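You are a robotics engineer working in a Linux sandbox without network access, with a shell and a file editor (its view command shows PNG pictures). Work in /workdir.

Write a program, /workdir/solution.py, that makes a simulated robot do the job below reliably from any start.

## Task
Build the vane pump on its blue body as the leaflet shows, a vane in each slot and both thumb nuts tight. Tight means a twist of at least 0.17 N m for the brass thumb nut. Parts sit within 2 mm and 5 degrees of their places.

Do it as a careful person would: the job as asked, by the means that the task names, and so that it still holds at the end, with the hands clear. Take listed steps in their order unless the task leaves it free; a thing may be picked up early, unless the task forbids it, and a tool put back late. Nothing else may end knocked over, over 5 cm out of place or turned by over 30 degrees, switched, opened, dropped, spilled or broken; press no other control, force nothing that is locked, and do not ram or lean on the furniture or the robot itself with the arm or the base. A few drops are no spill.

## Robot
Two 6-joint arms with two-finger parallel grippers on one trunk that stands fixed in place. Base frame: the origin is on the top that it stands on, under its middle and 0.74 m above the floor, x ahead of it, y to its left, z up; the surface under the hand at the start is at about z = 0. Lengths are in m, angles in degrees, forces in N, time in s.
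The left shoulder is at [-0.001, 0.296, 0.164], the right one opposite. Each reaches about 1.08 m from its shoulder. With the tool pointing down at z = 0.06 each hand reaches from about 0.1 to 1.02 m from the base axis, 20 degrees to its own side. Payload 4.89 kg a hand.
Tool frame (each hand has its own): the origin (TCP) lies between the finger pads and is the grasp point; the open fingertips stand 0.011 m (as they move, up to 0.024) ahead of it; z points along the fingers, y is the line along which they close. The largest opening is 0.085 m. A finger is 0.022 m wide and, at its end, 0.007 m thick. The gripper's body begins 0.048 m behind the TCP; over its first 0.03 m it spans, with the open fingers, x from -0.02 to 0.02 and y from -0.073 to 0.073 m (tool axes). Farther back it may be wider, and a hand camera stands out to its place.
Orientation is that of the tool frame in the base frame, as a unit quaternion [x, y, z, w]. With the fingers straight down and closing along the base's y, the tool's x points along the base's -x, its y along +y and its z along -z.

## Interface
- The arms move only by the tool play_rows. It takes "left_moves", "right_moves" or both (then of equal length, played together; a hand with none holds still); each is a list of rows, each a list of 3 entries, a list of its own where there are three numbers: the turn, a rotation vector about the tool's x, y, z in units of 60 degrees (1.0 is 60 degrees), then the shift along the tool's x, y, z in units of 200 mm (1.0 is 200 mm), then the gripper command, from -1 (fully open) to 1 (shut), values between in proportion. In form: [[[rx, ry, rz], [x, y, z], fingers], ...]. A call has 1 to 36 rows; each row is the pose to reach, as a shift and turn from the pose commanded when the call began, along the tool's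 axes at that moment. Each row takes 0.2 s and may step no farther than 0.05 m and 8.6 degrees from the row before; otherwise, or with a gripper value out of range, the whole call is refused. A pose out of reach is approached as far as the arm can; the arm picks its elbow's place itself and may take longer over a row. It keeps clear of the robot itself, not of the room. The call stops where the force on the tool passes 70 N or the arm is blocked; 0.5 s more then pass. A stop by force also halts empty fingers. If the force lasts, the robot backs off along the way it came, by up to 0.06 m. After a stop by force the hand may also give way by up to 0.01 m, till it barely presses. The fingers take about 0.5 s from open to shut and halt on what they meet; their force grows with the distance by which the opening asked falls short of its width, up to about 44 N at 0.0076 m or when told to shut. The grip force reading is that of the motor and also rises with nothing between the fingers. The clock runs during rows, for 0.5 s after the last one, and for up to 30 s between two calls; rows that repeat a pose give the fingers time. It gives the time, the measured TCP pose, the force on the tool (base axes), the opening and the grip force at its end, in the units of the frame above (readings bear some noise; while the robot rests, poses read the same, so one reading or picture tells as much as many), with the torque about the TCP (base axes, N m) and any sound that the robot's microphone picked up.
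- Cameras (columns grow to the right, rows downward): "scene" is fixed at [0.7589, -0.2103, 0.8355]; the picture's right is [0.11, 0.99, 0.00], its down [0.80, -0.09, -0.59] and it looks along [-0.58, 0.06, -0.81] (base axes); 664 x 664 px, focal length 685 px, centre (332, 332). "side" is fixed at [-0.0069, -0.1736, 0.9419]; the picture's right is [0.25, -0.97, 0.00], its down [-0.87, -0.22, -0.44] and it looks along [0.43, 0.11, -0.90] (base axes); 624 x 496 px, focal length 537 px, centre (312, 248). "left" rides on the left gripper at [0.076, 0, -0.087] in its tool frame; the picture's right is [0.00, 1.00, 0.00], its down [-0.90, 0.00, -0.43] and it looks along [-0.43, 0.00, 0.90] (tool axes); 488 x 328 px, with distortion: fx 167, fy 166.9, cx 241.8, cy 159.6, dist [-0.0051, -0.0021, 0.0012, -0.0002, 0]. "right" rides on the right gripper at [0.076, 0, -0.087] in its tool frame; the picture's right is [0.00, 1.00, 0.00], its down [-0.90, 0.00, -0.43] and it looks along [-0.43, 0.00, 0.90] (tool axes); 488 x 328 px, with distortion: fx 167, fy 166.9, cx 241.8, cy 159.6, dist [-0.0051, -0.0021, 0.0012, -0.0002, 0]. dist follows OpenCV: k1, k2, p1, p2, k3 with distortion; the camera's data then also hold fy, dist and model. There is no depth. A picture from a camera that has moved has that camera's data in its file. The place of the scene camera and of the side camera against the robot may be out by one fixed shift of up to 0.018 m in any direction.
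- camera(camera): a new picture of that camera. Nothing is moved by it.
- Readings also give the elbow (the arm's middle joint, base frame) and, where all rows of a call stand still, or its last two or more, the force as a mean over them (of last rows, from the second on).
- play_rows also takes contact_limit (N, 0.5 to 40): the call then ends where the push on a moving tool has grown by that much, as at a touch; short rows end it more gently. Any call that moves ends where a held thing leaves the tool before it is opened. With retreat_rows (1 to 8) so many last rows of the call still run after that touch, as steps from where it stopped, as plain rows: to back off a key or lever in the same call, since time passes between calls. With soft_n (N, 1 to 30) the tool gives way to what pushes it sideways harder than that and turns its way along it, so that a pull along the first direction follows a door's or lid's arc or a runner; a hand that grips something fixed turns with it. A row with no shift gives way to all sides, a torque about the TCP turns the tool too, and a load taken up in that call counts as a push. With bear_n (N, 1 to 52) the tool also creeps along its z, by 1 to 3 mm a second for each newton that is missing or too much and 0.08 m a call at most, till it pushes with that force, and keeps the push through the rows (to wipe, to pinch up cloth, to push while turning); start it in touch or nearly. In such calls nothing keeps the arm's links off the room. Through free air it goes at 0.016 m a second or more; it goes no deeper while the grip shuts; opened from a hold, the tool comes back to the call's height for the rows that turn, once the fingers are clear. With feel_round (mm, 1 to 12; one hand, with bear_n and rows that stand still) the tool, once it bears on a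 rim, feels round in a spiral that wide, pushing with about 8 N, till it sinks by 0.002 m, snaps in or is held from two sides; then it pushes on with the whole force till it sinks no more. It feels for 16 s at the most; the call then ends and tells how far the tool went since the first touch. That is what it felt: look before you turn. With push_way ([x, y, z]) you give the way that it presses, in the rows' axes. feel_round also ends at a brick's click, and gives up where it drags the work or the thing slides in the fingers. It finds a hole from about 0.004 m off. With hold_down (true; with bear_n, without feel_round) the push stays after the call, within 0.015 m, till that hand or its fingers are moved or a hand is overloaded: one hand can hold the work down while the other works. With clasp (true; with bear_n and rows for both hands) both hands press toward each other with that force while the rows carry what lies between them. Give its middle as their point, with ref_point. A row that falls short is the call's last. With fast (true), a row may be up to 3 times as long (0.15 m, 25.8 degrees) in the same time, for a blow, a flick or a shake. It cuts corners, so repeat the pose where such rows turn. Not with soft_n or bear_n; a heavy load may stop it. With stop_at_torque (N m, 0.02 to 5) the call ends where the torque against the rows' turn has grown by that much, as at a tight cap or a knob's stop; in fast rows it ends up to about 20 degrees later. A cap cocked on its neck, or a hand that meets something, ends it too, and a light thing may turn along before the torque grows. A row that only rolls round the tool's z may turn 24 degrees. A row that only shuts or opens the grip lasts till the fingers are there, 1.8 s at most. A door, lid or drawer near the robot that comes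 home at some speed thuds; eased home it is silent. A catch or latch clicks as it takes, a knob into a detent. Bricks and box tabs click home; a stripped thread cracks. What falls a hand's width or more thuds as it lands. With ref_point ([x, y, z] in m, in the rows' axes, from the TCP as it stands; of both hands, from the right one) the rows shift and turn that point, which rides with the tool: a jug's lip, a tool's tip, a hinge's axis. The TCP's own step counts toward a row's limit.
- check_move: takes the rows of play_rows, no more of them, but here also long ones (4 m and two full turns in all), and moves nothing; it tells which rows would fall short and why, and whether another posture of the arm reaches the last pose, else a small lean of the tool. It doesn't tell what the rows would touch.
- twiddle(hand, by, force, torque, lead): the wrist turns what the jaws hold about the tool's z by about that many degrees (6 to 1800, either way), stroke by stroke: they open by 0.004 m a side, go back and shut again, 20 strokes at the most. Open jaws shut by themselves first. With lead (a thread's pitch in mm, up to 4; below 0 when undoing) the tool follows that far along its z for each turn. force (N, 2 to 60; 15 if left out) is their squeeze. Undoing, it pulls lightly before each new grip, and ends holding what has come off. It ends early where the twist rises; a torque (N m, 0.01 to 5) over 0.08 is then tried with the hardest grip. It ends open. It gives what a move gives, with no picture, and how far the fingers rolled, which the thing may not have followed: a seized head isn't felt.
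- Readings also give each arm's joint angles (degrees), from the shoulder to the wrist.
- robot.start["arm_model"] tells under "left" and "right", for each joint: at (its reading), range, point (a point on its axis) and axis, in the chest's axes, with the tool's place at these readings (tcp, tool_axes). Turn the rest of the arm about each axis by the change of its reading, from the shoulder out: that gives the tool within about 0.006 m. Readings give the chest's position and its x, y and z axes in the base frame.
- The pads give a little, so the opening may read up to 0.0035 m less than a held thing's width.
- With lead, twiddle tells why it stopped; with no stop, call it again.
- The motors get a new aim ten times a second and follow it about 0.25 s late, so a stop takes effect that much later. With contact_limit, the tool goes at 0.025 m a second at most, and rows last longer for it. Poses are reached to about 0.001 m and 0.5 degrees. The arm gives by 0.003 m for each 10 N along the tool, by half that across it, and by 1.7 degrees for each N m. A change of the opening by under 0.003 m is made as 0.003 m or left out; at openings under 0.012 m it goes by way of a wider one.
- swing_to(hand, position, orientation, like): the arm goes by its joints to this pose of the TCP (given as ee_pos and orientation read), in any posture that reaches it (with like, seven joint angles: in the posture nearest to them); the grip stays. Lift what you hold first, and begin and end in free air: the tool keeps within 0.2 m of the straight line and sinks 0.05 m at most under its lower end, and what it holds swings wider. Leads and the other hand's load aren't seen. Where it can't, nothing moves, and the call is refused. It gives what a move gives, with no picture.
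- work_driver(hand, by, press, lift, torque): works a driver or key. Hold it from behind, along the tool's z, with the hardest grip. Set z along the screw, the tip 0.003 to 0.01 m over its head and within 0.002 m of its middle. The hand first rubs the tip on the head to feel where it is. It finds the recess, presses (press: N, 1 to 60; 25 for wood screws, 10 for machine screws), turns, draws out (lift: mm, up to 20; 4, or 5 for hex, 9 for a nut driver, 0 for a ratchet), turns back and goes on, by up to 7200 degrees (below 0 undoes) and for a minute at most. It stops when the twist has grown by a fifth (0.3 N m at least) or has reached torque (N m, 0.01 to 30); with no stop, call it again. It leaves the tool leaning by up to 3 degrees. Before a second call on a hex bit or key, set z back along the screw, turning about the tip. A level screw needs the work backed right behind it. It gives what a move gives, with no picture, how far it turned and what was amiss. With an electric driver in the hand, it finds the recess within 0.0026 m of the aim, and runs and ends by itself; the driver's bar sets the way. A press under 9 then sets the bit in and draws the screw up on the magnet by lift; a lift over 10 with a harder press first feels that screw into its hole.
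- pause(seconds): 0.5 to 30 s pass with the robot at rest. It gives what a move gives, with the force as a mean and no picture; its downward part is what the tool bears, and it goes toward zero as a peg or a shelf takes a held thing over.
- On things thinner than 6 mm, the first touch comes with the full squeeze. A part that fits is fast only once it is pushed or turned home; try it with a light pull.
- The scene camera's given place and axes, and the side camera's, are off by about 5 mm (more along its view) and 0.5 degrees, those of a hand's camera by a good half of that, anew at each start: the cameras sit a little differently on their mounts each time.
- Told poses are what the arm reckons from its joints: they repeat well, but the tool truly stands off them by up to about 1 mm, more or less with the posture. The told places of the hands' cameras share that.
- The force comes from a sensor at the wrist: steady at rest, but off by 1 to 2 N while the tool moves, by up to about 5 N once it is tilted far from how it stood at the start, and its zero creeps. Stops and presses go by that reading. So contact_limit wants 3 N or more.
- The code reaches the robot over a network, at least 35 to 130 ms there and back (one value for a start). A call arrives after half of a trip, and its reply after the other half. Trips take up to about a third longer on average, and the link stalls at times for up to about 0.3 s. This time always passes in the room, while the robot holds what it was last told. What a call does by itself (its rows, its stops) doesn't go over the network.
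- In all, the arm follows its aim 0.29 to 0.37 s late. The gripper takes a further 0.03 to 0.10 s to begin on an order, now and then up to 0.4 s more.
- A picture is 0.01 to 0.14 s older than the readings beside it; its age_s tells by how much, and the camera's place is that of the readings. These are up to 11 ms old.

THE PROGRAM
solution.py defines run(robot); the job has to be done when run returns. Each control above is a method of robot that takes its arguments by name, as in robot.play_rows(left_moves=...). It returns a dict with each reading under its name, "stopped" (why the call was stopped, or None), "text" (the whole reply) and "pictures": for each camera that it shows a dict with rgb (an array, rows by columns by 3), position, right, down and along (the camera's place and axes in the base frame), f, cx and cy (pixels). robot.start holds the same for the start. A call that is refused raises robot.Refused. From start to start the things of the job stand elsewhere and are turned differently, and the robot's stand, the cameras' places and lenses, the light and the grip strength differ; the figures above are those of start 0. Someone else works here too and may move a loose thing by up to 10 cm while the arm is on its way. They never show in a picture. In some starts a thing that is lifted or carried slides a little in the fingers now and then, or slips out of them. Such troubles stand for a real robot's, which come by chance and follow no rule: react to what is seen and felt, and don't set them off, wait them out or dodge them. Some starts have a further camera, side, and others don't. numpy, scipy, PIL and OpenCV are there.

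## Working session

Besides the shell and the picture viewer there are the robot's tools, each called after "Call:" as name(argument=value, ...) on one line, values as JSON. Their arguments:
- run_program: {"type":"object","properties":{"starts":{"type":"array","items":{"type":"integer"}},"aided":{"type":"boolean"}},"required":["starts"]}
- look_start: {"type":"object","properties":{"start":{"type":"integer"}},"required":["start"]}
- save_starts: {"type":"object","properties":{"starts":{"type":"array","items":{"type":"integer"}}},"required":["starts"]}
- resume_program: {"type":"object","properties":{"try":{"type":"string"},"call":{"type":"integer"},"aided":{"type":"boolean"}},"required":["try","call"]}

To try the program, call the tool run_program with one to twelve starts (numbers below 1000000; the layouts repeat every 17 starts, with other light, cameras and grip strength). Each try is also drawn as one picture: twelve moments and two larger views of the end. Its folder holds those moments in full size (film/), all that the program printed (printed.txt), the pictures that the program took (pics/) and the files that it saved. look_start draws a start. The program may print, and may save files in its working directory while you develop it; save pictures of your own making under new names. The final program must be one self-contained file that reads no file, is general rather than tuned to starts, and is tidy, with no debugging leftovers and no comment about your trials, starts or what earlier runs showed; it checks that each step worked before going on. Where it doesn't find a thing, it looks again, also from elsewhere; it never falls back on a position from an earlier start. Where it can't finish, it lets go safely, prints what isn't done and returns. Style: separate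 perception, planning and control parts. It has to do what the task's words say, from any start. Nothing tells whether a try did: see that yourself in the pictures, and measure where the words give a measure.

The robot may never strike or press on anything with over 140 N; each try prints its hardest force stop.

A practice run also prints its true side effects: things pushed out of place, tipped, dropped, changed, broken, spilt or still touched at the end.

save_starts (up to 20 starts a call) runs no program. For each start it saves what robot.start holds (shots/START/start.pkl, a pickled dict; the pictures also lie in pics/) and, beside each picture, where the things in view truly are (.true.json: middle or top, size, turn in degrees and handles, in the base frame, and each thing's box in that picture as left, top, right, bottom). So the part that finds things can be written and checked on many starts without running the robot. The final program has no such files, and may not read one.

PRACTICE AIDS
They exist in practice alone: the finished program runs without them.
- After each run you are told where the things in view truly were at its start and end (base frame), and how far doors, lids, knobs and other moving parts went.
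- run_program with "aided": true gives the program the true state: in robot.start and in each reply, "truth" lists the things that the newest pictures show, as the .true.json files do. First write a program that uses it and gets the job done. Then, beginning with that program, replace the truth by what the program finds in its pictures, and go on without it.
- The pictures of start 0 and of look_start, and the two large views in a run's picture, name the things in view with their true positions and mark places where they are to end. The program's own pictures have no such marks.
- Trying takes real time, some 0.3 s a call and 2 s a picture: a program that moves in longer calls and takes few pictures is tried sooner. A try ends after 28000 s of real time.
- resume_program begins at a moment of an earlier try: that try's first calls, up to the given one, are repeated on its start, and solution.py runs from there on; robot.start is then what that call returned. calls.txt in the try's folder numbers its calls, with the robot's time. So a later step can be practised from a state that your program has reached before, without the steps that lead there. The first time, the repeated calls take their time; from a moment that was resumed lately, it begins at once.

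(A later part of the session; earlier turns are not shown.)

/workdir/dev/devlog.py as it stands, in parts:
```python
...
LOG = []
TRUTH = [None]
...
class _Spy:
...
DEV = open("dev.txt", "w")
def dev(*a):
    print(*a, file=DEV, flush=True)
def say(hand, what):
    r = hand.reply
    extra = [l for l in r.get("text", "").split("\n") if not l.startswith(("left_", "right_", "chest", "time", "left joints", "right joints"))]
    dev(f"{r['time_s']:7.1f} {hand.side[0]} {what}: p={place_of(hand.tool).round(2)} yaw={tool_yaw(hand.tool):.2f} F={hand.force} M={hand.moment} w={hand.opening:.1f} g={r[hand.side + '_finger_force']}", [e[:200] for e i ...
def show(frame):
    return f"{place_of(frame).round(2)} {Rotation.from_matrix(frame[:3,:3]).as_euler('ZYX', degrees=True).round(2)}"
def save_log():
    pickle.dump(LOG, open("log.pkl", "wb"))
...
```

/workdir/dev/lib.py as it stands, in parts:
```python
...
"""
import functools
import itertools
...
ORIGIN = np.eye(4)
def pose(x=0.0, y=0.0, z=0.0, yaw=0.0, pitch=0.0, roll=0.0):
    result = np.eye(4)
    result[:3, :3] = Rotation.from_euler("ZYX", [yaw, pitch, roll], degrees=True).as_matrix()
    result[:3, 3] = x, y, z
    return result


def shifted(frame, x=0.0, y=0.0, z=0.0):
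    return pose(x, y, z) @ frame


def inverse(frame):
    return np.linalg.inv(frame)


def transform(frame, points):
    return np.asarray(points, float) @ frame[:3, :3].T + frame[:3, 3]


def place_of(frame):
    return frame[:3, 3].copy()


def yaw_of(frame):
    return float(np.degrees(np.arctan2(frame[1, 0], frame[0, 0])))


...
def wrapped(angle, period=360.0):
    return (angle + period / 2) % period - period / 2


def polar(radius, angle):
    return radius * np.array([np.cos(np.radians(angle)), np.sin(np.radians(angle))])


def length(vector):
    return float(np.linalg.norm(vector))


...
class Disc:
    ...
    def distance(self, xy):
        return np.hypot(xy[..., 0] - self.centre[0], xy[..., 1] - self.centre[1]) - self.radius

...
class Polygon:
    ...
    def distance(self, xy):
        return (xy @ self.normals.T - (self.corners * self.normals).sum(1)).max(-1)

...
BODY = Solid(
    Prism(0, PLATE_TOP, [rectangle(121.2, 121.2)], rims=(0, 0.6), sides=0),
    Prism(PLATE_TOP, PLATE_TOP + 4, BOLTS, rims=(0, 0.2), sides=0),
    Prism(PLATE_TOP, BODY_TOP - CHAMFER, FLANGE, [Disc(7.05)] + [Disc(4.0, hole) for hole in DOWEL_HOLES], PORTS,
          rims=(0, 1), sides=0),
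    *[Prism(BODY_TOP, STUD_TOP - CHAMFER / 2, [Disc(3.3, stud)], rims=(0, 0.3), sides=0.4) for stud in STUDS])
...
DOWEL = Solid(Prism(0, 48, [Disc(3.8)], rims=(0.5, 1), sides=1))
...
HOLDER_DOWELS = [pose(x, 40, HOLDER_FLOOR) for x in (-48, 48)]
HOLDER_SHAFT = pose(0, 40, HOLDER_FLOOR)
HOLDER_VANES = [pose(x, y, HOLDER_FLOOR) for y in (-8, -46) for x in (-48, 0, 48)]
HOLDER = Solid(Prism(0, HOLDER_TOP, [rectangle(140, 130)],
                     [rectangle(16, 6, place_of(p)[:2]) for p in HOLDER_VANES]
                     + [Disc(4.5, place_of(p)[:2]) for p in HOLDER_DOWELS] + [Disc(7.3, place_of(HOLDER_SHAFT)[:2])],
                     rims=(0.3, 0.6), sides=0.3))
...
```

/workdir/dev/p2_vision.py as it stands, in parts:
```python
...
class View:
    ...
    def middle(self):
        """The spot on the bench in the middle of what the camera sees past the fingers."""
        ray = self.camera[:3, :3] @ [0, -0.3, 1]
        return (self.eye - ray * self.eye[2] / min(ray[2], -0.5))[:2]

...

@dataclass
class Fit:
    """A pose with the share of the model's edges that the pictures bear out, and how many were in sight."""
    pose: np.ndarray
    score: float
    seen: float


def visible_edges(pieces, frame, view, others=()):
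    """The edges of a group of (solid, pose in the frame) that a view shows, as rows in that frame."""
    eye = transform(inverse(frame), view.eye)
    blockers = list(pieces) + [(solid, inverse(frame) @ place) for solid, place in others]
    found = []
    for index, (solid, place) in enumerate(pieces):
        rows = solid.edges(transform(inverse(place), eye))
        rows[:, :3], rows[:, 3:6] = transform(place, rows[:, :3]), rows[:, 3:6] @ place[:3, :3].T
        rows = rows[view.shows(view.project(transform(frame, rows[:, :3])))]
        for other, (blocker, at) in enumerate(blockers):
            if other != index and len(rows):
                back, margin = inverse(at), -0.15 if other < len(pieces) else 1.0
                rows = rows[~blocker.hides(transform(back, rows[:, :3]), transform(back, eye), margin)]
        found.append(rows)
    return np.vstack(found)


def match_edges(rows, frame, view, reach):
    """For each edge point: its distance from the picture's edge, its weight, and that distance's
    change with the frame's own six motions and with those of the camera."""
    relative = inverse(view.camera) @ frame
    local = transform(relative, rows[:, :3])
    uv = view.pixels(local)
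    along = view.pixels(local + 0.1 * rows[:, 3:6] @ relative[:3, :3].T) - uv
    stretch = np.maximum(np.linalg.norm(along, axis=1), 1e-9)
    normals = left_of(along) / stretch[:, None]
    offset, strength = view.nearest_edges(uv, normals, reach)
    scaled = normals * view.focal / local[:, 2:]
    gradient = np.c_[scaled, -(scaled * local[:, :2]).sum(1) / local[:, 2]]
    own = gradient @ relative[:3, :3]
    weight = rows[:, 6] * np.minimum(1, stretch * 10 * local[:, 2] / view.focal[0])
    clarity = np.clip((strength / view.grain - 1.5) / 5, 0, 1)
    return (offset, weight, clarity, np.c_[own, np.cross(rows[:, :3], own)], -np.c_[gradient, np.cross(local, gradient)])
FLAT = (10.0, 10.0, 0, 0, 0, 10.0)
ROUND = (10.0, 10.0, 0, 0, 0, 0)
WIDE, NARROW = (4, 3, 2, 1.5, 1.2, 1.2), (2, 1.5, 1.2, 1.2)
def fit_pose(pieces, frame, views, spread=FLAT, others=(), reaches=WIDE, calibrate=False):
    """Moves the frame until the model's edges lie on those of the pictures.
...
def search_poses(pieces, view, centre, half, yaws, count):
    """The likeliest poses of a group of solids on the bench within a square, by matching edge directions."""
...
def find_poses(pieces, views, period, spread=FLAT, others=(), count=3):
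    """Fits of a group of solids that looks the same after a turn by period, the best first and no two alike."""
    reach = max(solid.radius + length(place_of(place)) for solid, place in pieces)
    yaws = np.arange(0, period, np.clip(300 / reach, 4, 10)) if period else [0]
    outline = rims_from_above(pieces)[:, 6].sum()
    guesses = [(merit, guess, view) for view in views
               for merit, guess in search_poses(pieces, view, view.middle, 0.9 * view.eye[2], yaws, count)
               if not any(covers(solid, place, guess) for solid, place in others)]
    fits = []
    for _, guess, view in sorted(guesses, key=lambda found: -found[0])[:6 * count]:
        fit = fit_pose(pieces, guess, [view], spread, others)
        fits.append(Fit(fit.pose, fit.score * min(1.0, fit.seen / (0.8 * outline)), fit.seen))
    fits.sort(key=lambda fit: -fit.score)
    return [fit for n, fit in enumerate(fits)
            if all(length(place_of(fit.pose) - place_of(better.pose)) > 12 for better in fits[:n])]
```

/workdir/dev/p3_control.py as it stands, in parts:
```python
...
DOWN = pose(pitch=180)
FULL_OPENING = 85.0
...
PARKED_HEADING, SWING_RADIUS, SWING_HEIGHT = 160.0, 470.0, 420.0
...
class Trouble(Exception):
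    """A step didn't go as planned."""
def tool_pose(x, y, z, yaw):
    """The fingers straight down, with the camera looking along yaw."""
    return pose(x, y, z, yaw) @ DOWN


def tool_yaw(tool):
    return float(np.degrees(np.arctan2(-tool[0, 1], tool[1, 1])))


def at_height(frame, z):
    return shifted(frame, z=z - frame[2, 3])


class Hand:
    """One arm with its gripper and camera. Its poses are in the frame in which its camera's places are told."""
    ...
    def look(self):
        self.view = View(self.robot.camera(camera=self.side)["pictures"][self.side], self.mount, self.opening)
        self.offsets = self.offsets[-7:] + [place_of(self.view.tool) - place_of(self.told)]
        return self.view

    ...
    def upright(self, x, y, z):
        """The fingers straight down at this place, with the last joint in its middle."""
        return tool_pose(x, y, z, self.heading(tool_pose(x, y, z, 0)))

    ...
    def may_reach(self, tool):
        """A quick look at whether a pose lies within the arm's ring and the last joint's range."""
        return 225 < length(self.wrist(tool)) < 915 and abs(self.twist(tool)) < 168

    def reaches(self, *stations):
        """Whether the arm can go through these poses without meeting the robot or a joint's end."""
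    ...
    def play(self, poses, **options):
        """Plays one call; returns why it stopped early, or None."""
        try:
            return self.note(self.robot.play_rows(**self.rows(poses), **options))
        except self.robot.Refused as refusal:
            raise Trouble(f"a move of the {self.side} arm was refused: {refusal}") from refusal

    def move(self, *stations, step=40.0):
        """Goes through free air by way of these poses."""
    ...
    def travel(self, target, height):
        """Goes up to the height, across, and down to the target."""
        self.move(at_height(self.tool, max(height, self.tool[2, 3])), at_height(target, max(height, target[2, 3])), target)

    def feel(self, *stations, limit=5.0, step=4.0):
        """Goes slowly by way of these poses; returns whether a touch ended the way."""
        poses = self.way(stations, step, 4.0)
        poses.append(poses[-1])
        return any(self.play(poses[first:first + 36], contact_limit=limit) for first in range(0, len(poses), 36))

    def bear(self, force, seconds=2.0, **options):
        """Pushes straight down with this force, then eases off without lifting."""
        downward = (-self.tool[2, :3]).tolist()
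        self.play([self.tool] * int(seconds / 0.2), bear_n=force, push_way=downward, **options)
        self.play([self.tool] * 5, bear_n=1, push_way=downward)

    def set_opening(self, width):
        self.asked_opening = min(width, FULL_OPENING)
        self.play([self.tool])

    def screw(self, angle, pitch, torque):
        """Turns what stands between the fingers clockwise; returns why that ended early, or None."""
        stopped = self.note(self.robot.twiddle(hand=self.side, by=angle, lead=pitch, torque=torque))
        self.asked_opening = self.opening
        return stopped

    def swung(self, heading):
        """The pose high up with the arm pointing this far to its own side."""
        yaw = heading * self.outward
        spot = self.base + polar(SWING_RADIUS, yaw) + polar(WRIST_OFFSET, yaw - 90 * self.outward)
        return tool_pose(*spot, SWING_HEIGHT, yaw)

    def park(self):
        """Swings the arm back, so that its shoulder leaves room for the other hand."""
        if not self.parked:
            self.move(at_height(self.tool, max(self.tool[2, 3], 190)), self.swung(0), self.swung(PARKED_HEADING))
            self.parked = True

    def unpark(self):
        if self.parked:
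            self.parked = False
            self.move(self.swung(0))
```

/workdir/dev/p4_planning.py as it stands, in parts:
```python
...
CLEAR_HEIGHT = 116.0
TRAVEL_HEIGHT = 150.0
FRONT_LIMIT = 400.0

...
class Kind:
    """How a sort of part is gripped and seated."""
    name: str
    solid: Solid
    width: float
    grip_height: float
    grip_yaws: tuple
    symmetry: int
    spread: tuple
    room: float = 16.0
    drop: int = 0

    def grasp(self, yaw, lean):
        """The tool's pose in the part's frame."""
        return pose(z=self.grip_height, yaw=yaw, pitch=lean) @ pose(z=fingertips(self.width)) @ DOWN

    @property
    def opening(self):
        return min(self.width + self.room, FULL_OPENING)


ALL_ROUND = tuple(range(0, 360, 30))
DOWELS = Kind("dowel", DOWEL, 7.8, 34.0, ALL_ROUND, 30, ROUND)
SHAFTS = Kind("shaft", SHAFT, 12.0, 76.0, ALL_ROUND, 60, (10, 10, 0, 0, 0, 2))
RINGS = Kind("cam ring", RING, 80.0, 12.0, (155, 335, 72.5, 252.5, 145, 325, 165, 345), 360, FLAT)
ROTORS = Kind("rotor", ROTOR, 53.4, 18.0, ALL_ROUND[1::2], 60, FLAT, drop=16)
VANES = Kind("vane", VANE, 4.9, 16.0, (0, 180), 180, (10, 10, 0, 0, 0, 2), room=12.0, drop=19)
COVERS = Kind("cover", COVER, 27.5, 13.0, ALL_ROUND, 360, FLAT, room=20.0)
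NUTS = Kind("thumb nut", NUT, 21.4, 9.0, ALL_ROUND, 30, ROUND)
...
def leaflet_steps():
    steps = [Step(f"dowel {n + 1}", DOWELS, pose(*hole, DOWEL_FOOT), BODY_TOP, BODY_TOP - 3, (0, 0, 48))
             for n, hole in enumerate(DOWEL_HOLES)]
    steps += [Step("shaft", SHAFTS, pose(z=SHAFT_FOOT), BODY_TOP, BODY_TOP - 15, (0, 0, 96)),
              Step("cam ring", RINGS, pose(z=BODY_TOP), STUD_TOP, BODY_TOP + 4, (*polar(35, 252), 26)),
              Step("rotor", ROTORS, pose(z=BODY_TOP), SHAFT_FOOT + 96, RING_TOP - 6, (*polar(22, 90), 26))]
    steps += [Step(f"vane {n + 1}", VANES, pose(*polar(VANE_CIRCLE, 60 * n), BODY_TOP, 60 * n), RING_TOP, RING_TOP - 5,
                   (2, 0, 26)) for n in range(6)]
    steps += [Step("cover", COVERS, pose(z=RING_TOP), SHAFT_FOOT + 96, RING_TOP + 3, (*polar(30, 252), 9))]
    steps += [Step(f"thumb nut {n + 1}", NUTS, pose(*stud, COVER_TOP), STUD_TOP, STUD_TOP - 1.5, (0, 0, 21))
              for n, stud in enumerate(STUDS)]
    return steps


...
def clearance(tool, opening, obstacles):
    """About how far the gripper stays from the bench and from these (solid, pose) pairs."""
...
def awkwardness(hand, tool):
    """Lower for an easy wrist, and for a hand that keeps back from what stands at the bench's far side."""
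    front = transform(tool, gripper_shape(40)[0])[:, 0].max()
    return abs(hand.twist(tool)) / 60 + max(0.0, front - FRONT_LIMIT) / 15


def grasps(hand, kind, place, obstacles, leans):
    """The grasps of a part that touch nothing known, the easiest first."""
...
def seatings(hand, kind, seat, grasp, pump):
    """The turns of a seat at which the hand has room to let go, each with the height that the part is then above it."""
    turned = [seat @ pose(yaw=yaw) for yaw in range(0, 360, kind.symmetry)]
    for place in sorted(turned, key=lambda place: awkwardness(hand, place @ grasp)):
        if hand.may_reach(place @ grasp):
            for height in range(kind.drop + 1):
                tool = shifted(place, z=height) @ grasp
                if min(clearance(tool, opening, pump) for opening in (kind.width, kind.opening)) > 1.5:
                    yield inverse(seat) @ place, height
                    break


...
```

View /workdir/pics/b.png

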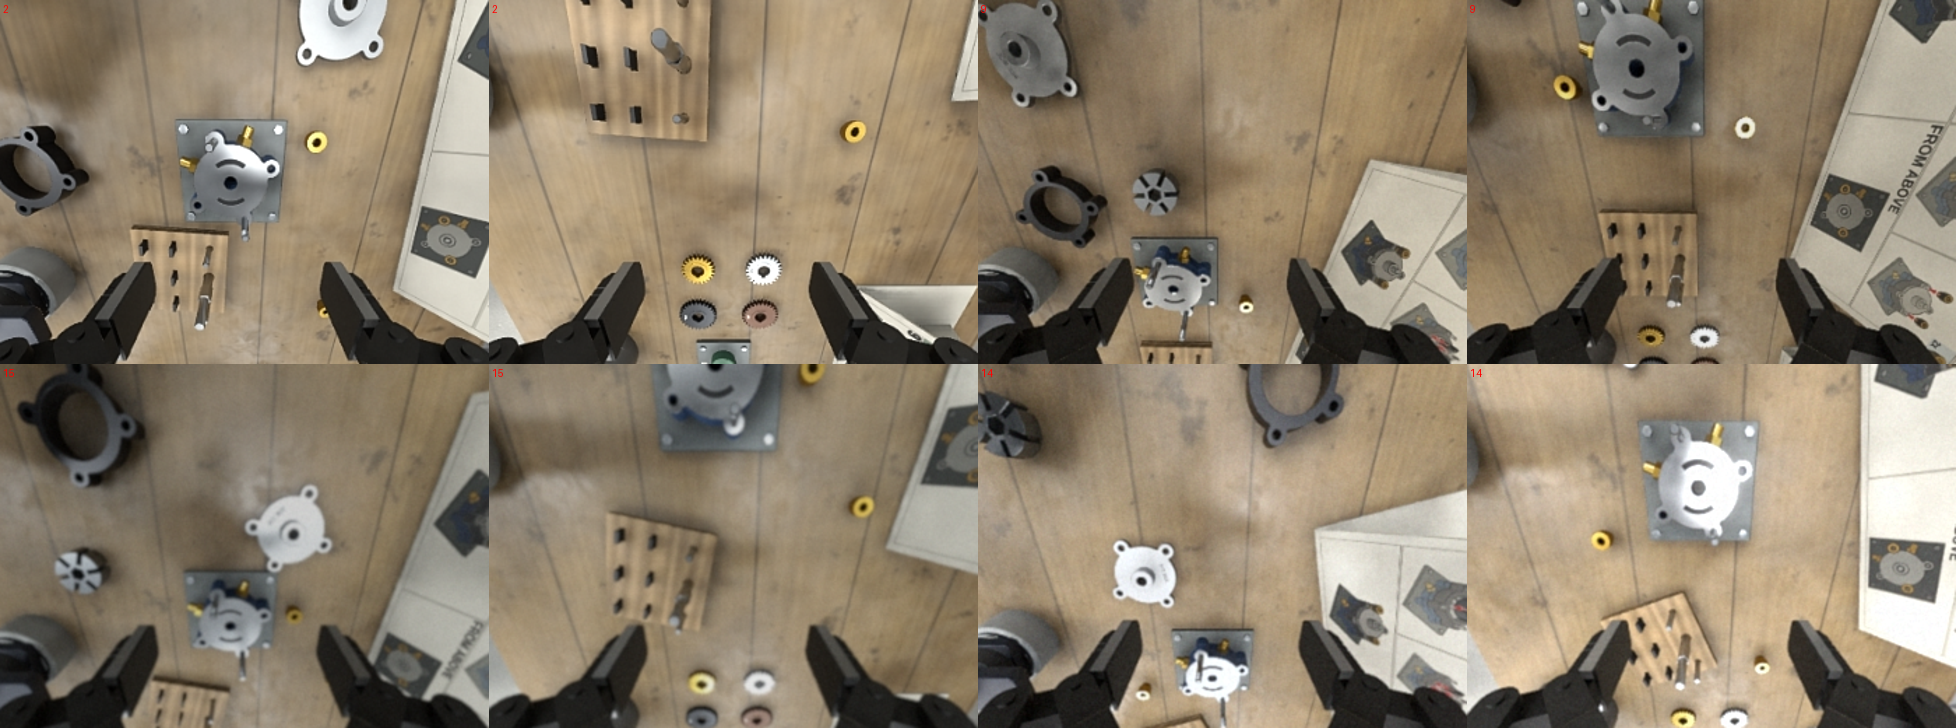

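```bash
cd /workdir/dev && sed -i 's/place_of(better.pose)) > 12 for/place_of(better.pose)) > 18 for/' p2_vision.py && python - <<'EOF'
s=open('p4_planning.py').read()
i=s.index('@dataclass\nclass Plan')
s=s[:i]+'''@dataclass
class Plan:
    """A hand, its pose in the part's frame, the seat's turn, and the height above the seat at which it lets go."""
    hand: Hand
    grasp: np.ndarray
    turn: np.ndarray
    drop: float


def carrying_height(tool, place):
    """The tool's height at which the foot of the part that it holds passes over everything."""
    return max(TRAVEL_HEIGHT, CLEAR_HEIGHT + tool[2, 3] - place[2, 3])


def plan_transfer(hand, kind, place, seat, obstacles, leans):
    """A grasp with which this hand can both take the part and seat it, or None."""
    for grasp in grasps(hand, kind, place, obstacles, leans)[:16]:
        height = carrying_height(place @ grasp, place)
        ways = list(itertools.islice(seatings(hand, kind, seat, grasp, obstacles), 3))
        if ways and hand.reaches(at_height(place @ grasp, height), shifted(place @ grasp, z=-2)):
            for turn, drop in ways:
                tool = shifted(seat @ turn, z=drop) @ grasp
                if hand.reaches(at_height(tool, height), tool):
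                    return Plan(hand, grasp, turn, drop)
    return None


def plan_touch(hand, spot, obstacles):
    """The tool's pose with the shut fingertips on this spot, or None."""
    options = []
    for yaw, lean in itertools.product(range(0, 360, 15), (0, 8, 16)):
        tool = pose(*spot, yaw, lean) @ pose(z=SHUT_TIPS) @ DOWN
        if hand.may_reach(tool):
            gap = clearance(shifted(tool, z=5 + lean / 4), 0, obstacles)
            if gap > 1.5:
                options.append((awkwardness(hand, tool) + max(0.0, 4 - gap) + lean, tool))
    tools = [tool for _, tool in sorted(options, key=lambda option: option[0])]
    return next((tool for tool in tools[:40] if hand.reaches(at_height(tool, TRAVEL_HEIGHT), tool)), None)


def viewpoints(hand, spot, height, yaws=ALL_ROUND):
    """The poses within reach from which the hand's camera sees this spot on the bench, the easiest first."""
    options = [(awkwardness(hand, tool) + abs(ahead - 50) / 20, tool) for yaw in yaws for ahead in (50, -10, 110)
               for tool in [tool_pose(*(spot + polar(ahead, yaw)), height, yaw)] if hand.may_reach(tool)]
    return (tool for _, tool in sorted(options, key=lambda option: option[0])[:8] if hand.reaches(tool))


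def calibration_poses(hand, spot):
    """Poses round a spot with the wrist turned three ways, which show where the camera sits on the tool."""
    for twist, ahead in ((-110, 0), (-110, 60), (0, 60), (0, 0), (110, 0), (110, 60)):
        yaw = hand.heading(tool_pose(*spot, 0, 0)) + twist
        away = spot + polar(ahead, yaw) - hand.base
        tool = tool_pose(*(hand.base + away * max(1.0, 260 / length(away))), LOOK_HEIGHT, yaw)
        if hand.reaches(tool):
            yield tool


def free_spots(hands, body, near, obstacles):
    """Spots on the bench near the pump with room for a part and the hand, the nearest to a place first."""
    spots = [np.array([x, body[1, 3] + y]) for x in range(180, 401, 40) for y in range(-280, 281, 40)]
    spots = [spot for spot in spots if all(290 < length(spot - hand.base) < 860 for hand in hands)
             and all(solid.distance(transform(inverse(place), [[*spot, 3]]))[0] > 55 for solid, place in obstacles)]
    return sorted(spots, key=lambda spot: length(spot - near))
'''
s=s.replace('TRAVEL_HEIGHT = 150.0\n','LOOK_HEIGHT, TRAVEL_HEIGHT, SURVEY_HEIGHT = 136.0, 150.0, 200.0\nSHUT_TIPS = 23.5\n')
s=s.replace('''    drop: int = 0

''','''    drop: int = 0
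    push: float = 6.0

    @property
    def thin(self):
        return self.width < 15

''')
s=s.replace('DOWELS = Kind("dowel", DOWEL, 7.8, 34.0, ALL_ROUND, 30, ROUND)','DOWELS = Kind("dowel", DOWEL, 7.8, 34.0, ALL_ROUND, 30, ROUND, push=14.0)')
s=s.replace("kind.symmetry)]","kind.symmetry or 30)]").replace("ALL_ROUND, 30, ROUND","ALL_ROUND, 0, ROUND")
s=s.replace('(*polar(22, 90), 26))]','(*polar(28, 90), 26))]').replace('(2, 0, 26)) for n','(7, 0, 26)) for n')
open('p4_planning.py','w').write(s)
EOF
cat > p5_job.py <<'EOF'


# ====================================================================================== THE JOB

LEANS = [(0,), (-8, 8, -16, 16), (-24, 24, -32, 32, -40, 40, -48, 48)]
THREAD_PITCH, NUT_TORQUE, NUT_TIGHT = 1.25, 0.3, 0.19


class Lost(Trouble):
    """A part isn't where it was thought to be."""


@dataclass(eq=False)
class Part:
    """A part on the bench; slot is its pose in the holder while it stands there."""
    kind: Kind
    place: np.ndarray
    slot: np.ndarray = None


class Bench:
    """What is known of where things are. Each hand has its own pose of the body."""

    def __init__(self):
        self.bodies = {}
        self.holder = None
        self.parts = []
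        self.fitted = {}

    def pump(self):
        return [(BODY, ORIGIN)] + list(self.fitted.values())

    def kit(self):
        return [(HOLDER, ORIGIN)] + [(part.kind.solid, part.slot) for part in self.parts if part.slot is not None]

    def set_holder(self, place):
        self.holder = place
        for part in self.parts:
            if part.slot is not None:
                part.place = place @ part.slot

    def loose(self, but=()):
        things = [(part.kind.solid, part.place) for part in self.parts if part not in but and part.place is not None]
        return things + ([] if self.holder is None or HOLDER in but else [(HOLDER, self.holder)])

    def things(self, hand, but=()):
        return [(solid, self.bodies[hand] @ place) for solid, place in self.pump()] + self.loose(but)


class Job:
    def __init__(self, robot):
        self.hands = [Hand(robot, "left"), Hand(robot, "right")]
        self.hand = self.hands[0]
        self.bench = Bench()
        self.steps = leaflet_steps()
        self.done = []

    @property
    def body(self):
        return self.bench.bodies[self.hand]

    def things(self, *but):
        return self.bench.things(self.hand, but)

    def use(self, hand):
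        for other in self.hands:
            if other is not hand:
                other.park()
        hand.unpark()
        self.hand = hand

    # ---- finding things

    def look_over(self, spot, height, yaws=ALL_ROUND):
        tool = next(viewpoints(self.hand, spot, height, yaws), None)
        if tool is None:
            return []
        self.hand.set_opening(FULL_OPENING)
        self.hand.travel(tool, TRAVEL_HEIGHT)
        return [self.hand.look()]

    def sweep(self, x, ys, height):
        return [view for y in ys for view in self.look_over(np.array([x, y]), height, (-90, 90))]

    def calibrate(self, guess):
        hand, views = self.hand, []
        for tool in calibration_poses(hand, place_of(guess)[:2]):
            hand.move(tool) if views else hand.travel(tool, TRAVEL_HEIGHT)
            views.append(hand.look())
        if len(views) < 4:
            return
        guess = search_poses([(BODY, ORIGIN)], views[2], place_of(guess), 30, yaw_of(guess) + np.arange(-4, 5, 2), 1)[0][1]
        fit = fit_pose([(BODY, ORIGIN)], guess, views, reaches=(5, 4, 3) + WIDE, calibrate=True)
        hand.mount.calibrated = True
        fit = fit_pose([(BODY, ORIGIN)], fit.pose, views, reaches=NARROW, calibrate=True)
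        dev("calibrated", hand.side, len(views), show(fit.pose), round(fit.score, 2), hand.mount.error.round(4))  # DEV
        if fit.score > 0.45:
            self.bench.bodies[hand] = fit.pose

    def survey(self):
        bench = self.bench
        for hand in sorted(self.hands, key=lambda hand: -hand.tool[1, 3] * hand.outward):
            hand.park()
        self.use(self.hands[0])
        views = self.sweep(290, range(850, -451, -130), SURVEY_HEIGHT)
        body = find_poses([(BODY, ORIGIN)], views, 360)[0]
        self.calibrate(body.pose)
        views = [view for view in views if abs(view.middle[1] - self.body[1, 3]) < 500]
        bench.parts = [Part(kind, None, slot) for kind, slots in
                       ((DOWELS, HOLDER_DOWELS), (SHAFTS, [HOLDER_SHAFT]), (VANES, HOLDER_VANES)) for slot in slots]
        bench.parts += [Part(kind, None) for kind in (ROTORS, COVERS, RINGS, NUTS, NUTS)]
        fit = find_poses(bench.kit(), views, 360, FLAT, self.things())[0]
        dev("kit", show(fit.pose), round(fit.score, 2))  # DEV
        bench.set_holder(fit.pose)
        for part in bench.parts:
            if part.place is None:
                self.pick_out(part, views)
        for hand in self.hands[1:]:
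            if hand.may_reach(hand.upright(*place_of(body.pose))):
                guess = self.body
                self.use(hand)
                self.calibrate(guess)
        self.hands.sort(key=lambda hand: hand not in bench.bodies)
        self.use(self.hand if self.hand in bench.bodies else self.hands[0])

    def pick_out(self, part, views):
        kind = part.kind
        fits = find_poses([(kind.solid, ORIGIN)], views, kind.symmetry, kind.spread, self.things(part), 8)
        fits = [fit for fit in fits if length(place_of(fit.pose) - place_of(self.body)) < 520]
        dev("found", kind.name, [(place_of(f.pose)[:2].round(), round(f.score, 2)) for f in fits[:3]])  # DEV
        if fits and fits[0].score > (0.65 if kind is NUTS else 0.42):
            part.place, part.slot = fits[0].pose, None
            return True
        return False

    def search(self, part):
        spot = place_of(part.place if part.place is not None else self.body)[:2]
        for offsets, height in (([(0, 0)], 180), ([(0, -120), (0, 120)], 180)):
            views = [view for offset in offsets for view in self.look_over(spot + offset, height)]
            if part.slot is not None:
                self.bench.holder = None
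                fit = find_poses(self.bench.kit(), views, 360)[0]
                dev("kit", show(fit.pose), round(fit.score, 2))  # DEV
                self.bench.set_holder(fit.pose)
                if fit.score > 0.4:
                    return
            elif self.pick_out(part, views):
                return
        raise Trouble(f"the {part.kind.name} wasn't found")

    def locate(self, part):
        """Looks at a part from the hand's place and corrects its pose."""
        view, bench = self.hand.look(), self.bench
        if part.slot is not None:
            standing = [other for other in bench.parts if other.slot is not None]
            fit = fit_pose(bench.kit(), bench.holder, [view], FLAT, self.things(HOLDER, *standing))
            if fit.score > 0.35:
                bench.set_holder(fit.pose)
        else:
            fit = fit_pose([(part.kind.solid, ORIGIN)], part.place, [view], part.kind.spread, self.things(part))
            if fit.score > 0.35:
                part.place = fit.pose
        dev("  located", view.index, show(part.place), round(fit.score, 2), round(fit.seen), true_note(part.kind, part.place))  # DEV
        if fit.score <= 0.35:
            raise Lost(f"the {part.kind.name} isn't at its place")

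    # ---- moving a part

    def plan(self, step, part, leans):
        for hand in sorted(self.bench.bodies, key=lambda hand: hand is not self.hand):
            things = self.bench.things(hand, [part])
            if hand is self.hand or grasps(hand, part.kind, part.place, things, leans):
                self.use(hand)
                plan = plan_transfer(hand, part.kind, part.place, self.body @ step.seat, things, leans)
                if plan:
                    dev("  plan", hand.side, "grasp", show(plan.grasp @ DOWN), "turn", round(yaw_of(plan.turn)), "drop", plan.drop)  # DEV
                    return plan
        return None

    def take(self, part, plan):
        hand, kind = self.hand, part.kind
        hand.set_opening(kind.opening)
        hand.travel(at_height(part.place @ plan.grasp, LOOK_HEIGHT + 8), TRAVEL_HEIGHT)
        self.locate(part)
        above = kind.solid.height - kind.grip_height + 8
        if above + (part.place @ plan.grasp)[2, 3] < LOOK_HEIGHT - 10:
            if hand.feel(shifted(part.place @ plan.grasp, z=above), limit=7):
                raise Trouble(f"something is in the way above the {kind.name}")
            self.locate(part)
        tool = part.place @ plan.grasp
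        if hand.feel(shifted(tool, z=above - 4), tool, limit=6):
            say(hand, "blocked")  # DEV
            raise Trouble(f"the fingers met something beside the {kind.name}")
        hand.set_opening(0)
        say(hand, "shut")  # DEV
        if not self.holds(kind):
            raise Lost(f"the {kind.name} isn't between the fingers")
        plan.grasp = centred(kind, inverse(part.place) @ hand.tool)
        self.recheck_grasp(kind, plan, (1, 0.3, 0, 0, 0, 2), [part])
        self.bench.parts.remove(part)
        height = carrying_height(hand.tool, hand.tool @ inverse(plan.grasp))
        hand.move(shifted(hand.tool, z=16), step=6)
        hand.move(at_height(hand.tool, height))

    def holds(self, kind):
        return -3.6 < self.hand.opening - kind.width < 2.0

    def recheck_grasp(self, kind, plan, spread, but=()):
        view = self.hand.look()
        grip = pose(z=kind.grip_height, yaw=tool_yaw(plan.grasp))
        spread = spread[:5] + (spread[5] * bool(kind.spread[5]),)
        start = view.tool @ inverse(plan.grasp) @ grip
        fit = fit_pose([(kind.solid, inverse(grip))], start, [view], spread, self.things(*but))
        dev("  in hand", view.index, show(inverse(start) @ fit.pose), round(fit.score, 2), round(fit.seen), true_note(kind, start @ inverse(grip)))  # DEV
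        LOG[view.index]["notes"].append(("held", kind.name, plan.grasp.copy(), self.things(*but) and self.body, dict(self.bench.fitted and {k: v[1] for k, v in self.bench.fitted.items()})))  # DEV
        if not kind.thin and fit.score > 0.35:
            plan.grasp = grip @ inverse(fit.pose) @ view.tool

    def foot(self, plan):
        return self.hand.tool @ inverse(plan.grasp)

    def insert(self, step, plan):
        hand, kind = self.hand, step.kind
        seat = self.body @ step.seat @ plan.turn

        def tool(height):
            return at_height(seat, height) @ plan.grasp

        hand.move(at_height(tool(0), hand.tool[2, 3]), tool(max(step.entry + 7, 111)))
        hand.feel(tool(step.entry + 7), limit=6)
        for attempt in range(3):
            if not self.holds(kind):
                raise Lost(f"the {kind.name} has slipped out")
            self.recheck_grasp(kind, plan, (3, 0.3, 3, 0.5, 4, 3))
            refit = fit_pose(self.bench.pump(), self.body, [hand.view], FLAT, [(kind.solid, self.foot(plan))], NARROW)  # DEV
            dev("  pump seen", show(inverse(self.body) @ refit.pose), round(refit.score, 2), round(refit.seen))  # DEV
            touched = hand.feel(tool(step.entry + 2), limit=6)
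            dev("  before entry", touched, show(inverse(seat) @ self.foot(plan)))  # DEV
            touched = hand.feel(tool(step.entry + 1), tool(seat[2, 3] + (plan.drop or -2)), limit=kind.push, step=3)
            say(hand, f"inserted {touched} foot {show(inverse(seat) @ self.foot(plan))}")  # DEV
            if self.foot(plan)[2, 3] > step.guided:
                hand.bear(kind.push + 6, soft_n=1)
                say(hand, f"borne foot {show(inverse(seat) @ self.foot(plan))}")  # DEV
            if self.foot(plan)[2, 3] > step.guided:
                hand.look()  # DEV
                hand.bear(kind.push + 6, feel_round=3)
                say(hand, f"felt round foot {show(inverse(seat) @ self.foot(plan))}")  # DEV
            if self.foot(plan)[2, 3] <= step.guided:
                return
            hand.move(shifted(hand.tool, z=step.entry + 7 - self.foot(plan)[2, 3]), tool(step.entry + 7), step=6)
        raise Trouble(f"the {kind.name} doesn't go in")

    def let_go(self, kind):
        hand = self.hand
        hand.set_opening(kind.opening)
        say(hand, "opened")  # DEV
        hand.move(at_height(hand.tool, max(LOOK_HEIGHT + 8, hand.tool[2, 3] + 28)), step=15)

    def restand(self, part):
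        """Stands a part on a free spot from which it can be taken better."""
        kind = part.kind
        for leans in LEANS:
            for hand in list(self.bench.bodies):
                things = self.bench.things(hand, [part])
                if not grasps(hand, kind, part.place, things, leans):
                    continue
                self.use(hand)
                for spot in free_spots(self.bench.bodies, self.body, place_of(part.place)[:2], things)[:6]:
                    loose_kind = dataclasses.replace(kind, symmetry=30, drop=0)
                    plan = plan_transfer(hand, loose_kind, part.place, pose(*spot), things, leans)
                    if plan:
                        dev("  restand", hand.side, spot, "grasp", show(plan.grasp @ DOWN))  # DEV
                        self.take(part, plan)
                        seat = pose(*spot) @ plan.turn
                        hand.move(at_height(seat @ plan.grasp, hand.tool[2, 3]), shifted(seat, z=40) @ plan.grasp)
                        hand.feel(shifted(seat, z=-1) @ plan.grasp, limit=3.5, step=3)
                        say(hand, f"stood {show(self.foot(plan))}")  # DEV
                        self.bench.parts.insert(0, Part(kind, at_height(self.foot(plan), 0)))
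                        self.bench.parts[0].place = pose(*place_of(self.foot(plan))[:2], 0, yaw_of(self.foot(plan)))
                        self.let_go(kind)
                        return
        raise Trouble(f"the {kind.name} is out of reach")

    # ---- making sure

    def inspect(self, step):
        """Looks at a part in its seat and notes how it sits."""
        solid, place = self.bench.fitted.pop(step)
        view = self.hand.look()
        spread = tuple(min(s, limit) for s, limit in zip(step.kind.spread, (0.5, 0.5, 0, 0, 0, 3)))
        fit = fit_pose([(solid, ORIGIN)], self.body @ place, [view], spread, self.things(), NARROW)
        dev("  inspected", view.index, show(inverse(self.body @ place) @ fit.pose), round(fit.score, 2), round(fit.seen), true_note(step.kind, self.body @ place))  # DEV
        self.bench.fitted[step] = solid, place

    def press_home(self, step):
        """Sets the shut fingertips on a part and presses till it is down; returns how far it stays above its seat."""
        hand = self.hand
        spot = transform(self.body @ step.seat, step.spot)
        tool = plan_touch(hand, spot, self.things())
        if tool is None:
            raise Trouble(f"the {step.name} can't be reached to press it home")
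        hand.set_opening(0)
        hand.move(at_height(tool, hand.tool[2, 3]))
        hand.feel(shifted(tool, z=22), shifted(tool, z=-4), limit=5, step=3)
        say(hand, f"touched proud {hand.tool[2, 3] - tool[2, 3]:.2f}")  # DEV
        for force in (25, 40, 50) if step.kind is DOWELS else (10,):
            if hand.tool[2, 3] - tool[2, 3] > 0.8:
                hand.bear(force)
                say(hand, f"pressed {force} proud {hand.tool[2, 3] - tool[2, 3]:.2f}")  # DEV
        proud = hand.tool[2, 3] - tool[2, 3]
        hand.move(at_height(hand.tool, LOOK_HEIGHT + 8), step=20)
        return proud

    def tighten(self):
        hand = self.hand
        for _ in range(3):
            stopped = hand.screw(1800, THREAD_PITCH, NUT_TORQUE)
            say(hand, "screwed")  # DEV
            if stopped:
                break
        hand.set_opening(0)
        rest = hand.moment[2]
        for _ in range(4):
            hand.play([pose(*place_of(hand.tool), -1.2) @ pose(*-place_of(hand.tool)) @ hand.tool] * 3)
            say(hand, "tried")  # DEV
            if hand.moment[2] - rest > 0.22:
                break

    def fit(self, step):
        for attempt in range(5):
            part = next(part for part in self.bench.parts if part.kind is step.kind)
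            dev("==", step.name, attempt)  # DEV
            try:
                if part.place is None:
                    self.search(part)
                plan = self.plan(step, part, LEANS[0]) or self.plan(step, part, LEANS[1])
                if plan is None:
                    self.restand(part)
                    continue
                self.take(part, plan)
                self.insert(step, plan)
                if step.kind is NUTS:
                    self.tighten()
                self.let_go(step.kind)
                self.bench.fitted[step] = step.kind.solid, step.seat @ plan.turn
                proud = self.press_home(step)
                self.hand.set_opening(FULL_OPENING)
                self.inspect(step)
                if proud > 1.6:
                    raise Trouble(f"the {step.name} stands {proud:.1f} mm above its seat")
                return
            except Trouble as trouble:
                say(self.hand, f"TROUBLE {trouble}")  # DEV
                self.hand.look()  # DEV
                dev(TRUTH[0])  # DEV
                if part not in self.bench.parts:
                    self.look_over(place_of(self.hand.tool)[:2], 180)  # DEV
                    dev(TRUTH[0])  # DEV
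                    raise
                self.let_go(step.kind)
                self.search(part)
        raise Trouble(f"the {step.name} couldn't be fitted")


def centred(kind, grasp):
    """The grasp once the shut fingers have brought the part to their middle and in line with their pads."""
    grip = pose(z=kind.grip_height, yaw=180 * round(tool_yaw(grasp) / 180) if kind is VANES else tool_yaw(grasp))
    tool = inverse(grip) @ grasp
    return grip @ pose(tool[0, 3], 0, tool[2, 3], pitch=np.degrees(np.arctan2(-tool[0, 2], -tool[2, 2]))) @ DOWN


def run(robot):
    robot = _Spy(robot)  # DEV
    job = Job(robot)
    try:
        job.survey()
        for step in job.steps:
            job.fit(step)
            job.done.append(step)
    except Trouble as trouble:
        print(f"Stopped: {trouble}. Not done: {', '.join(step.name for step in job.steps if step not in job.done)}.")
    except Exception:  # DEV
        print(traceback.format_exc())  # DEV
    save_log()  # DEV
EOF
cat >> devlog.py <<'EOF'
NAMES = {"dowel": "pump dowel", "shaft": "hex drive shaft", "cam ring": "black cam ring", "rotor": "slotted rotor", "vane": "carbon vane", "cover": "pump cover", "thumb nut": "brass thumb nut"}
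def true_note(kind, place):
    things = [t for t in TRUTH[0] or [] if t["name"] == NAMES[kind.name]]
    if not things: return "T-"
    mid = transform(place, [0, 2.75 if kind.name in ("cam ring", "cover") else 0, kind.solid.height / 2])
    t = min(things, key=lambda t: length(np.array(t["centre"]) * 1000 - mid))
    return f"T d={(np.array(t['centre']) * 1000 - mid).round(1)} yaw={wrapped(t['yaw'] - yaw_of(place), kind.symmetry or 1):.0f} tilt={t['tilt']}"
EOF
sed -i 's/^import functools/import dataclasses\nimport functools/' p1_shapes.py
python - <<'EOF'
s=open('/workdir/dev/p3_control.py').read()
s=s.replace('''        if not self.parked:
            self.move(at_height(self.tool, max(self.tool[2, 3], 190)), self.swung(0), self.swung(PARKED_HEADING))''','''        if not self.parked:
            heading = max(0.0, self.heading(self.tool) * self.outward)
            self.move(at_height(self.tool, max(self.tool[2, 3], 190)), self.swung(heading), self.swung(PARKED_HEADING))''')
s=s.replace('''        self.asked_opening = min(width, FULL_OPENING)
        self.play([self.tool])''','''        if min(width, FULL_OPENING) != self.asked_opening:
            self.asked_opening = min(width, FULL_OPENING)
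            self.play([self.tool])''')
open('/workdir/dev/p3_control.py','w').write(s)
EOF
cat > build.py <<'EOF'
import sys, re
mode = sys.argv[1] if len(sys.argv) > 1 else 'dev'
parts = ['p1_shapes.py', 'p2_vision.py', 'p3_control.py', 'p4_planning.py', 'p5_job.py']
text = ''.join(open('/workdir/dev/' + p).read() for p in parts)
clean = ''.join(l for l in text.splitlines(True) if not l.rstrip().endswith('# DEV'))
open('/workdir/dev/lib.py', 'w').write(clean)
if mode == 'final':
    text = clean
else:
    text += open('/workdir/dev/devlog.py').read() + ''.join(open('/workdir/dev/' + p).read() for p in sys.argv[2:])
compile(text, 'solution.py', 'exec')
open('/workdir/solution.py', 'w').write(text)
print(mode, len(text.splitlines()), 'lines')
EOF
python build.py
```

```text
dev 1342 lines
```

Call:
run_program(starts=[1,2], aided=true)

```text
start 1: the program ran to its end; ended at 202 s after 122 calls; force stops 0; side effects: none; picture: runs/021_start1/film.png
truly, at the start (base frame, m): pump dowel middle [0.357, -0.162, 0.029], turned 174.0 degrees; pump dowel middle [0.348, -0.257, 0.029], turned 174.0 degrees; hex drive shaft middle [0.353, -0.209, 0.053], turned -96.0 degrees; slotted rotor middle [0.181, 0.24, 0.013], turned 112.0 degrees; carbon vane middle [0.272, -0.153, 0.018], turned -96.0 degrees; carbon vane middle [0.267, -0.2, 0.018], turned -96.0 degrees; carbon vane middle [0.262, -0.248, 0.018], turned -96.0 degrees; carbon vane middle [0.31, -0.157, 0.018], turned -96.0 degrees; carbon vane middle [0.305, -0.204, 0.018], turned -96.0 degrees; carbon vane middle [0.3, -0.252, 0.018], turned -96.0 degrees; black cam ring middle [0.28, 0.082, 0.013], turned -87.0 degrees; pump cover middle [0.413, 0.153, 0.013], turned -105.0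 degrees; brass thumb nut middle [0.243, -0.322, 0.011], turned -144.0 degrees; brass thumb nut middle [0.464, -0.133, 0.011], turned 158.0 degrees; vane pump leaflet middle [0.607, -0.061, 0.133], turned -88.0 degrees; bright steel gear middle [0.35, -0.44, 0.006], turned -91.0 degrees
truly, at the end (base frame, m): pump dowel middle [0.334, -0.028, 0.054], turned 150.0 degrees; pump dowel middle [0.348, -0.257, 0.029], turned 174.0 degrees; hex drive shaft middle [0.353, -0.209, 0.053], turned -96.0 degrees; slotted rotor middle [0.181, 0.24, 0.013], turned 112.0 degrees; carbon vane middle [0.272, -0.153, 0.018], turned -96.0 degrees; carbon vane middle [0.267, -0.2, 0.018], turned -96.0 degrees; carbon vane middle [0.262, -0.248, 0.018], turned -96.0 degrees; carbon vane middle [0.31, -0.157, 0.018], turned -96.0 degrees; carbon vane middle [0.305, -0.204, 0.018], turned -96.0 degrees; carbon vane middle [0.3, -0.252, 0.018], turned -96.0 degrees; black cam ring middle [0.28, 0.082, 0.013], turned -87.0 degrees; pump cover middle [0.413, 0.153, 0.013], turned -105.0 degrees; brass thumb nut middle [0.243, -0.322, 0.011], turned -144.0 degrees; brass thumb nut middle [0.464, -0.133, 0.011], turned 158.0 degrees; vane holder middle [0.313, -0.205, 0.007], turned -96.0 degrees; vane pump leaflet middle [0.607, -0.061, 0.133], turned -88.0 degrees
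Stopped: the dowel 1 stands 4.1 mm above its seat. Not done: dowel 1, dowel 2, shaft, cam ring, rotor, vane 1, vane 2, vane 3, vane 4, vane 5, vane 6, cover, thumb nut 1, thumb nut 2.

start 2: the program ran to its end; ended at 210 s after 122 calls; force stops 0; side effects: none; picture: runs/021_start2/film.png
truly, at the start (base frame, m): pump dowel middle [0.259, 0.056, 0.029], turned 176.0 degrees; pump dowel middle [0.253, -0.039, 0.029], turned 176.0 degrees; hex drive shaft middle [0.256, 0.008, 0.053], turned -94.0 degrees; slotted rotor middle [0.243, 0.382, 0.013], turned -116.0 degrees; carbon vane middle [0.173, 0.062, 0.018], turned -94.0 degrees; carbon vane middle [0.17, 0.014, 0.018], turned -94.0 degrees; carbon vane middle [0.167, -0.034, 0.018], turned -94.0 degrees; carbon vane middle [0.211, 0.06, 0.018], turned -94.0 degrees; carbon vane middle [0.208, 0.012, 0.018], turned -94.0 degrees; carbon vane middle [0.205, -0.036, 0.018], turned -94.0 degrees; black cam ring middle [0.057, 0.161, 0.013], turned 45.0 degrees; pump cover middle [0.395, 0.309, 0.013], turned -149.0 degrees; brass thumb nut middle [0.383, 0.195, 0.011], turned -46.0 degrees; brass thumb nut middle [0.434, -0.053, 0.011], turned -8.0 degrees; vane holder middle [0.216, 0.011, 0.007], turned -94.0 degrees; vane pump leaflet middle [0.61, 0.197, 0.133], turned -84.0 degrees
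truly, at the end (base frame, m): pump dowel middle [0.334, 0.172, 0.056], turned 180.0 degrees; pump dowel middle [0.253, -0.039, 0.029], turned 176.0 degrees; hex drive shaft middle [0.256, 0.008, 0.053], turned -94.0 degrees; slotted rotor middle [0.243, 0.382, 0.013], turned -116.0 degrees; carbon vane middle [0.173, 0.062, 0.018], turned -94.0 degrees; carbon vane middle [0.17, 0.014, 0.018], turned -94.0 degrees; carbon vane middle [0.167, -0.034, 0.018], turned -94.0 degrees; carbon vane middle [0.211, 0.06, 0.018], turned -94.0 degrees; carbon vane middle [0.208, 0.012, 0.018], turned -94.0 degrees; carbon vane middle [0.205, -0.036, 0.018], turned -94.0 degrees; black cam ring middle [0.057, 0.161, 0.013], turned 45.0 degrees; pump cover middle [0.395, 0.309, 0.013], turned -149.0 degrees; brass thumb nut middle [0.383, 0.195, 0.011], turned -46.0 degrees; brass thumb nut middle [0.434, -0.053, 0.011], turned -8.0 degrees; vane pump leaflet middle [0.61, 0.197, 0.133], turned -84.0 degrees; vane holder middle [0.216, 0.011, 0.007], turned -94.0 degrees
Stopped: the dowel 1 stands 7.1 mm above its seat. Not done: dowel 1, dowel 2, shaft, cam ring, rotor, vane 1, vane 2, vane 3, vane 4, vane 5, vane 6, cover, thumb nut 1, thumb nut 2.
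```

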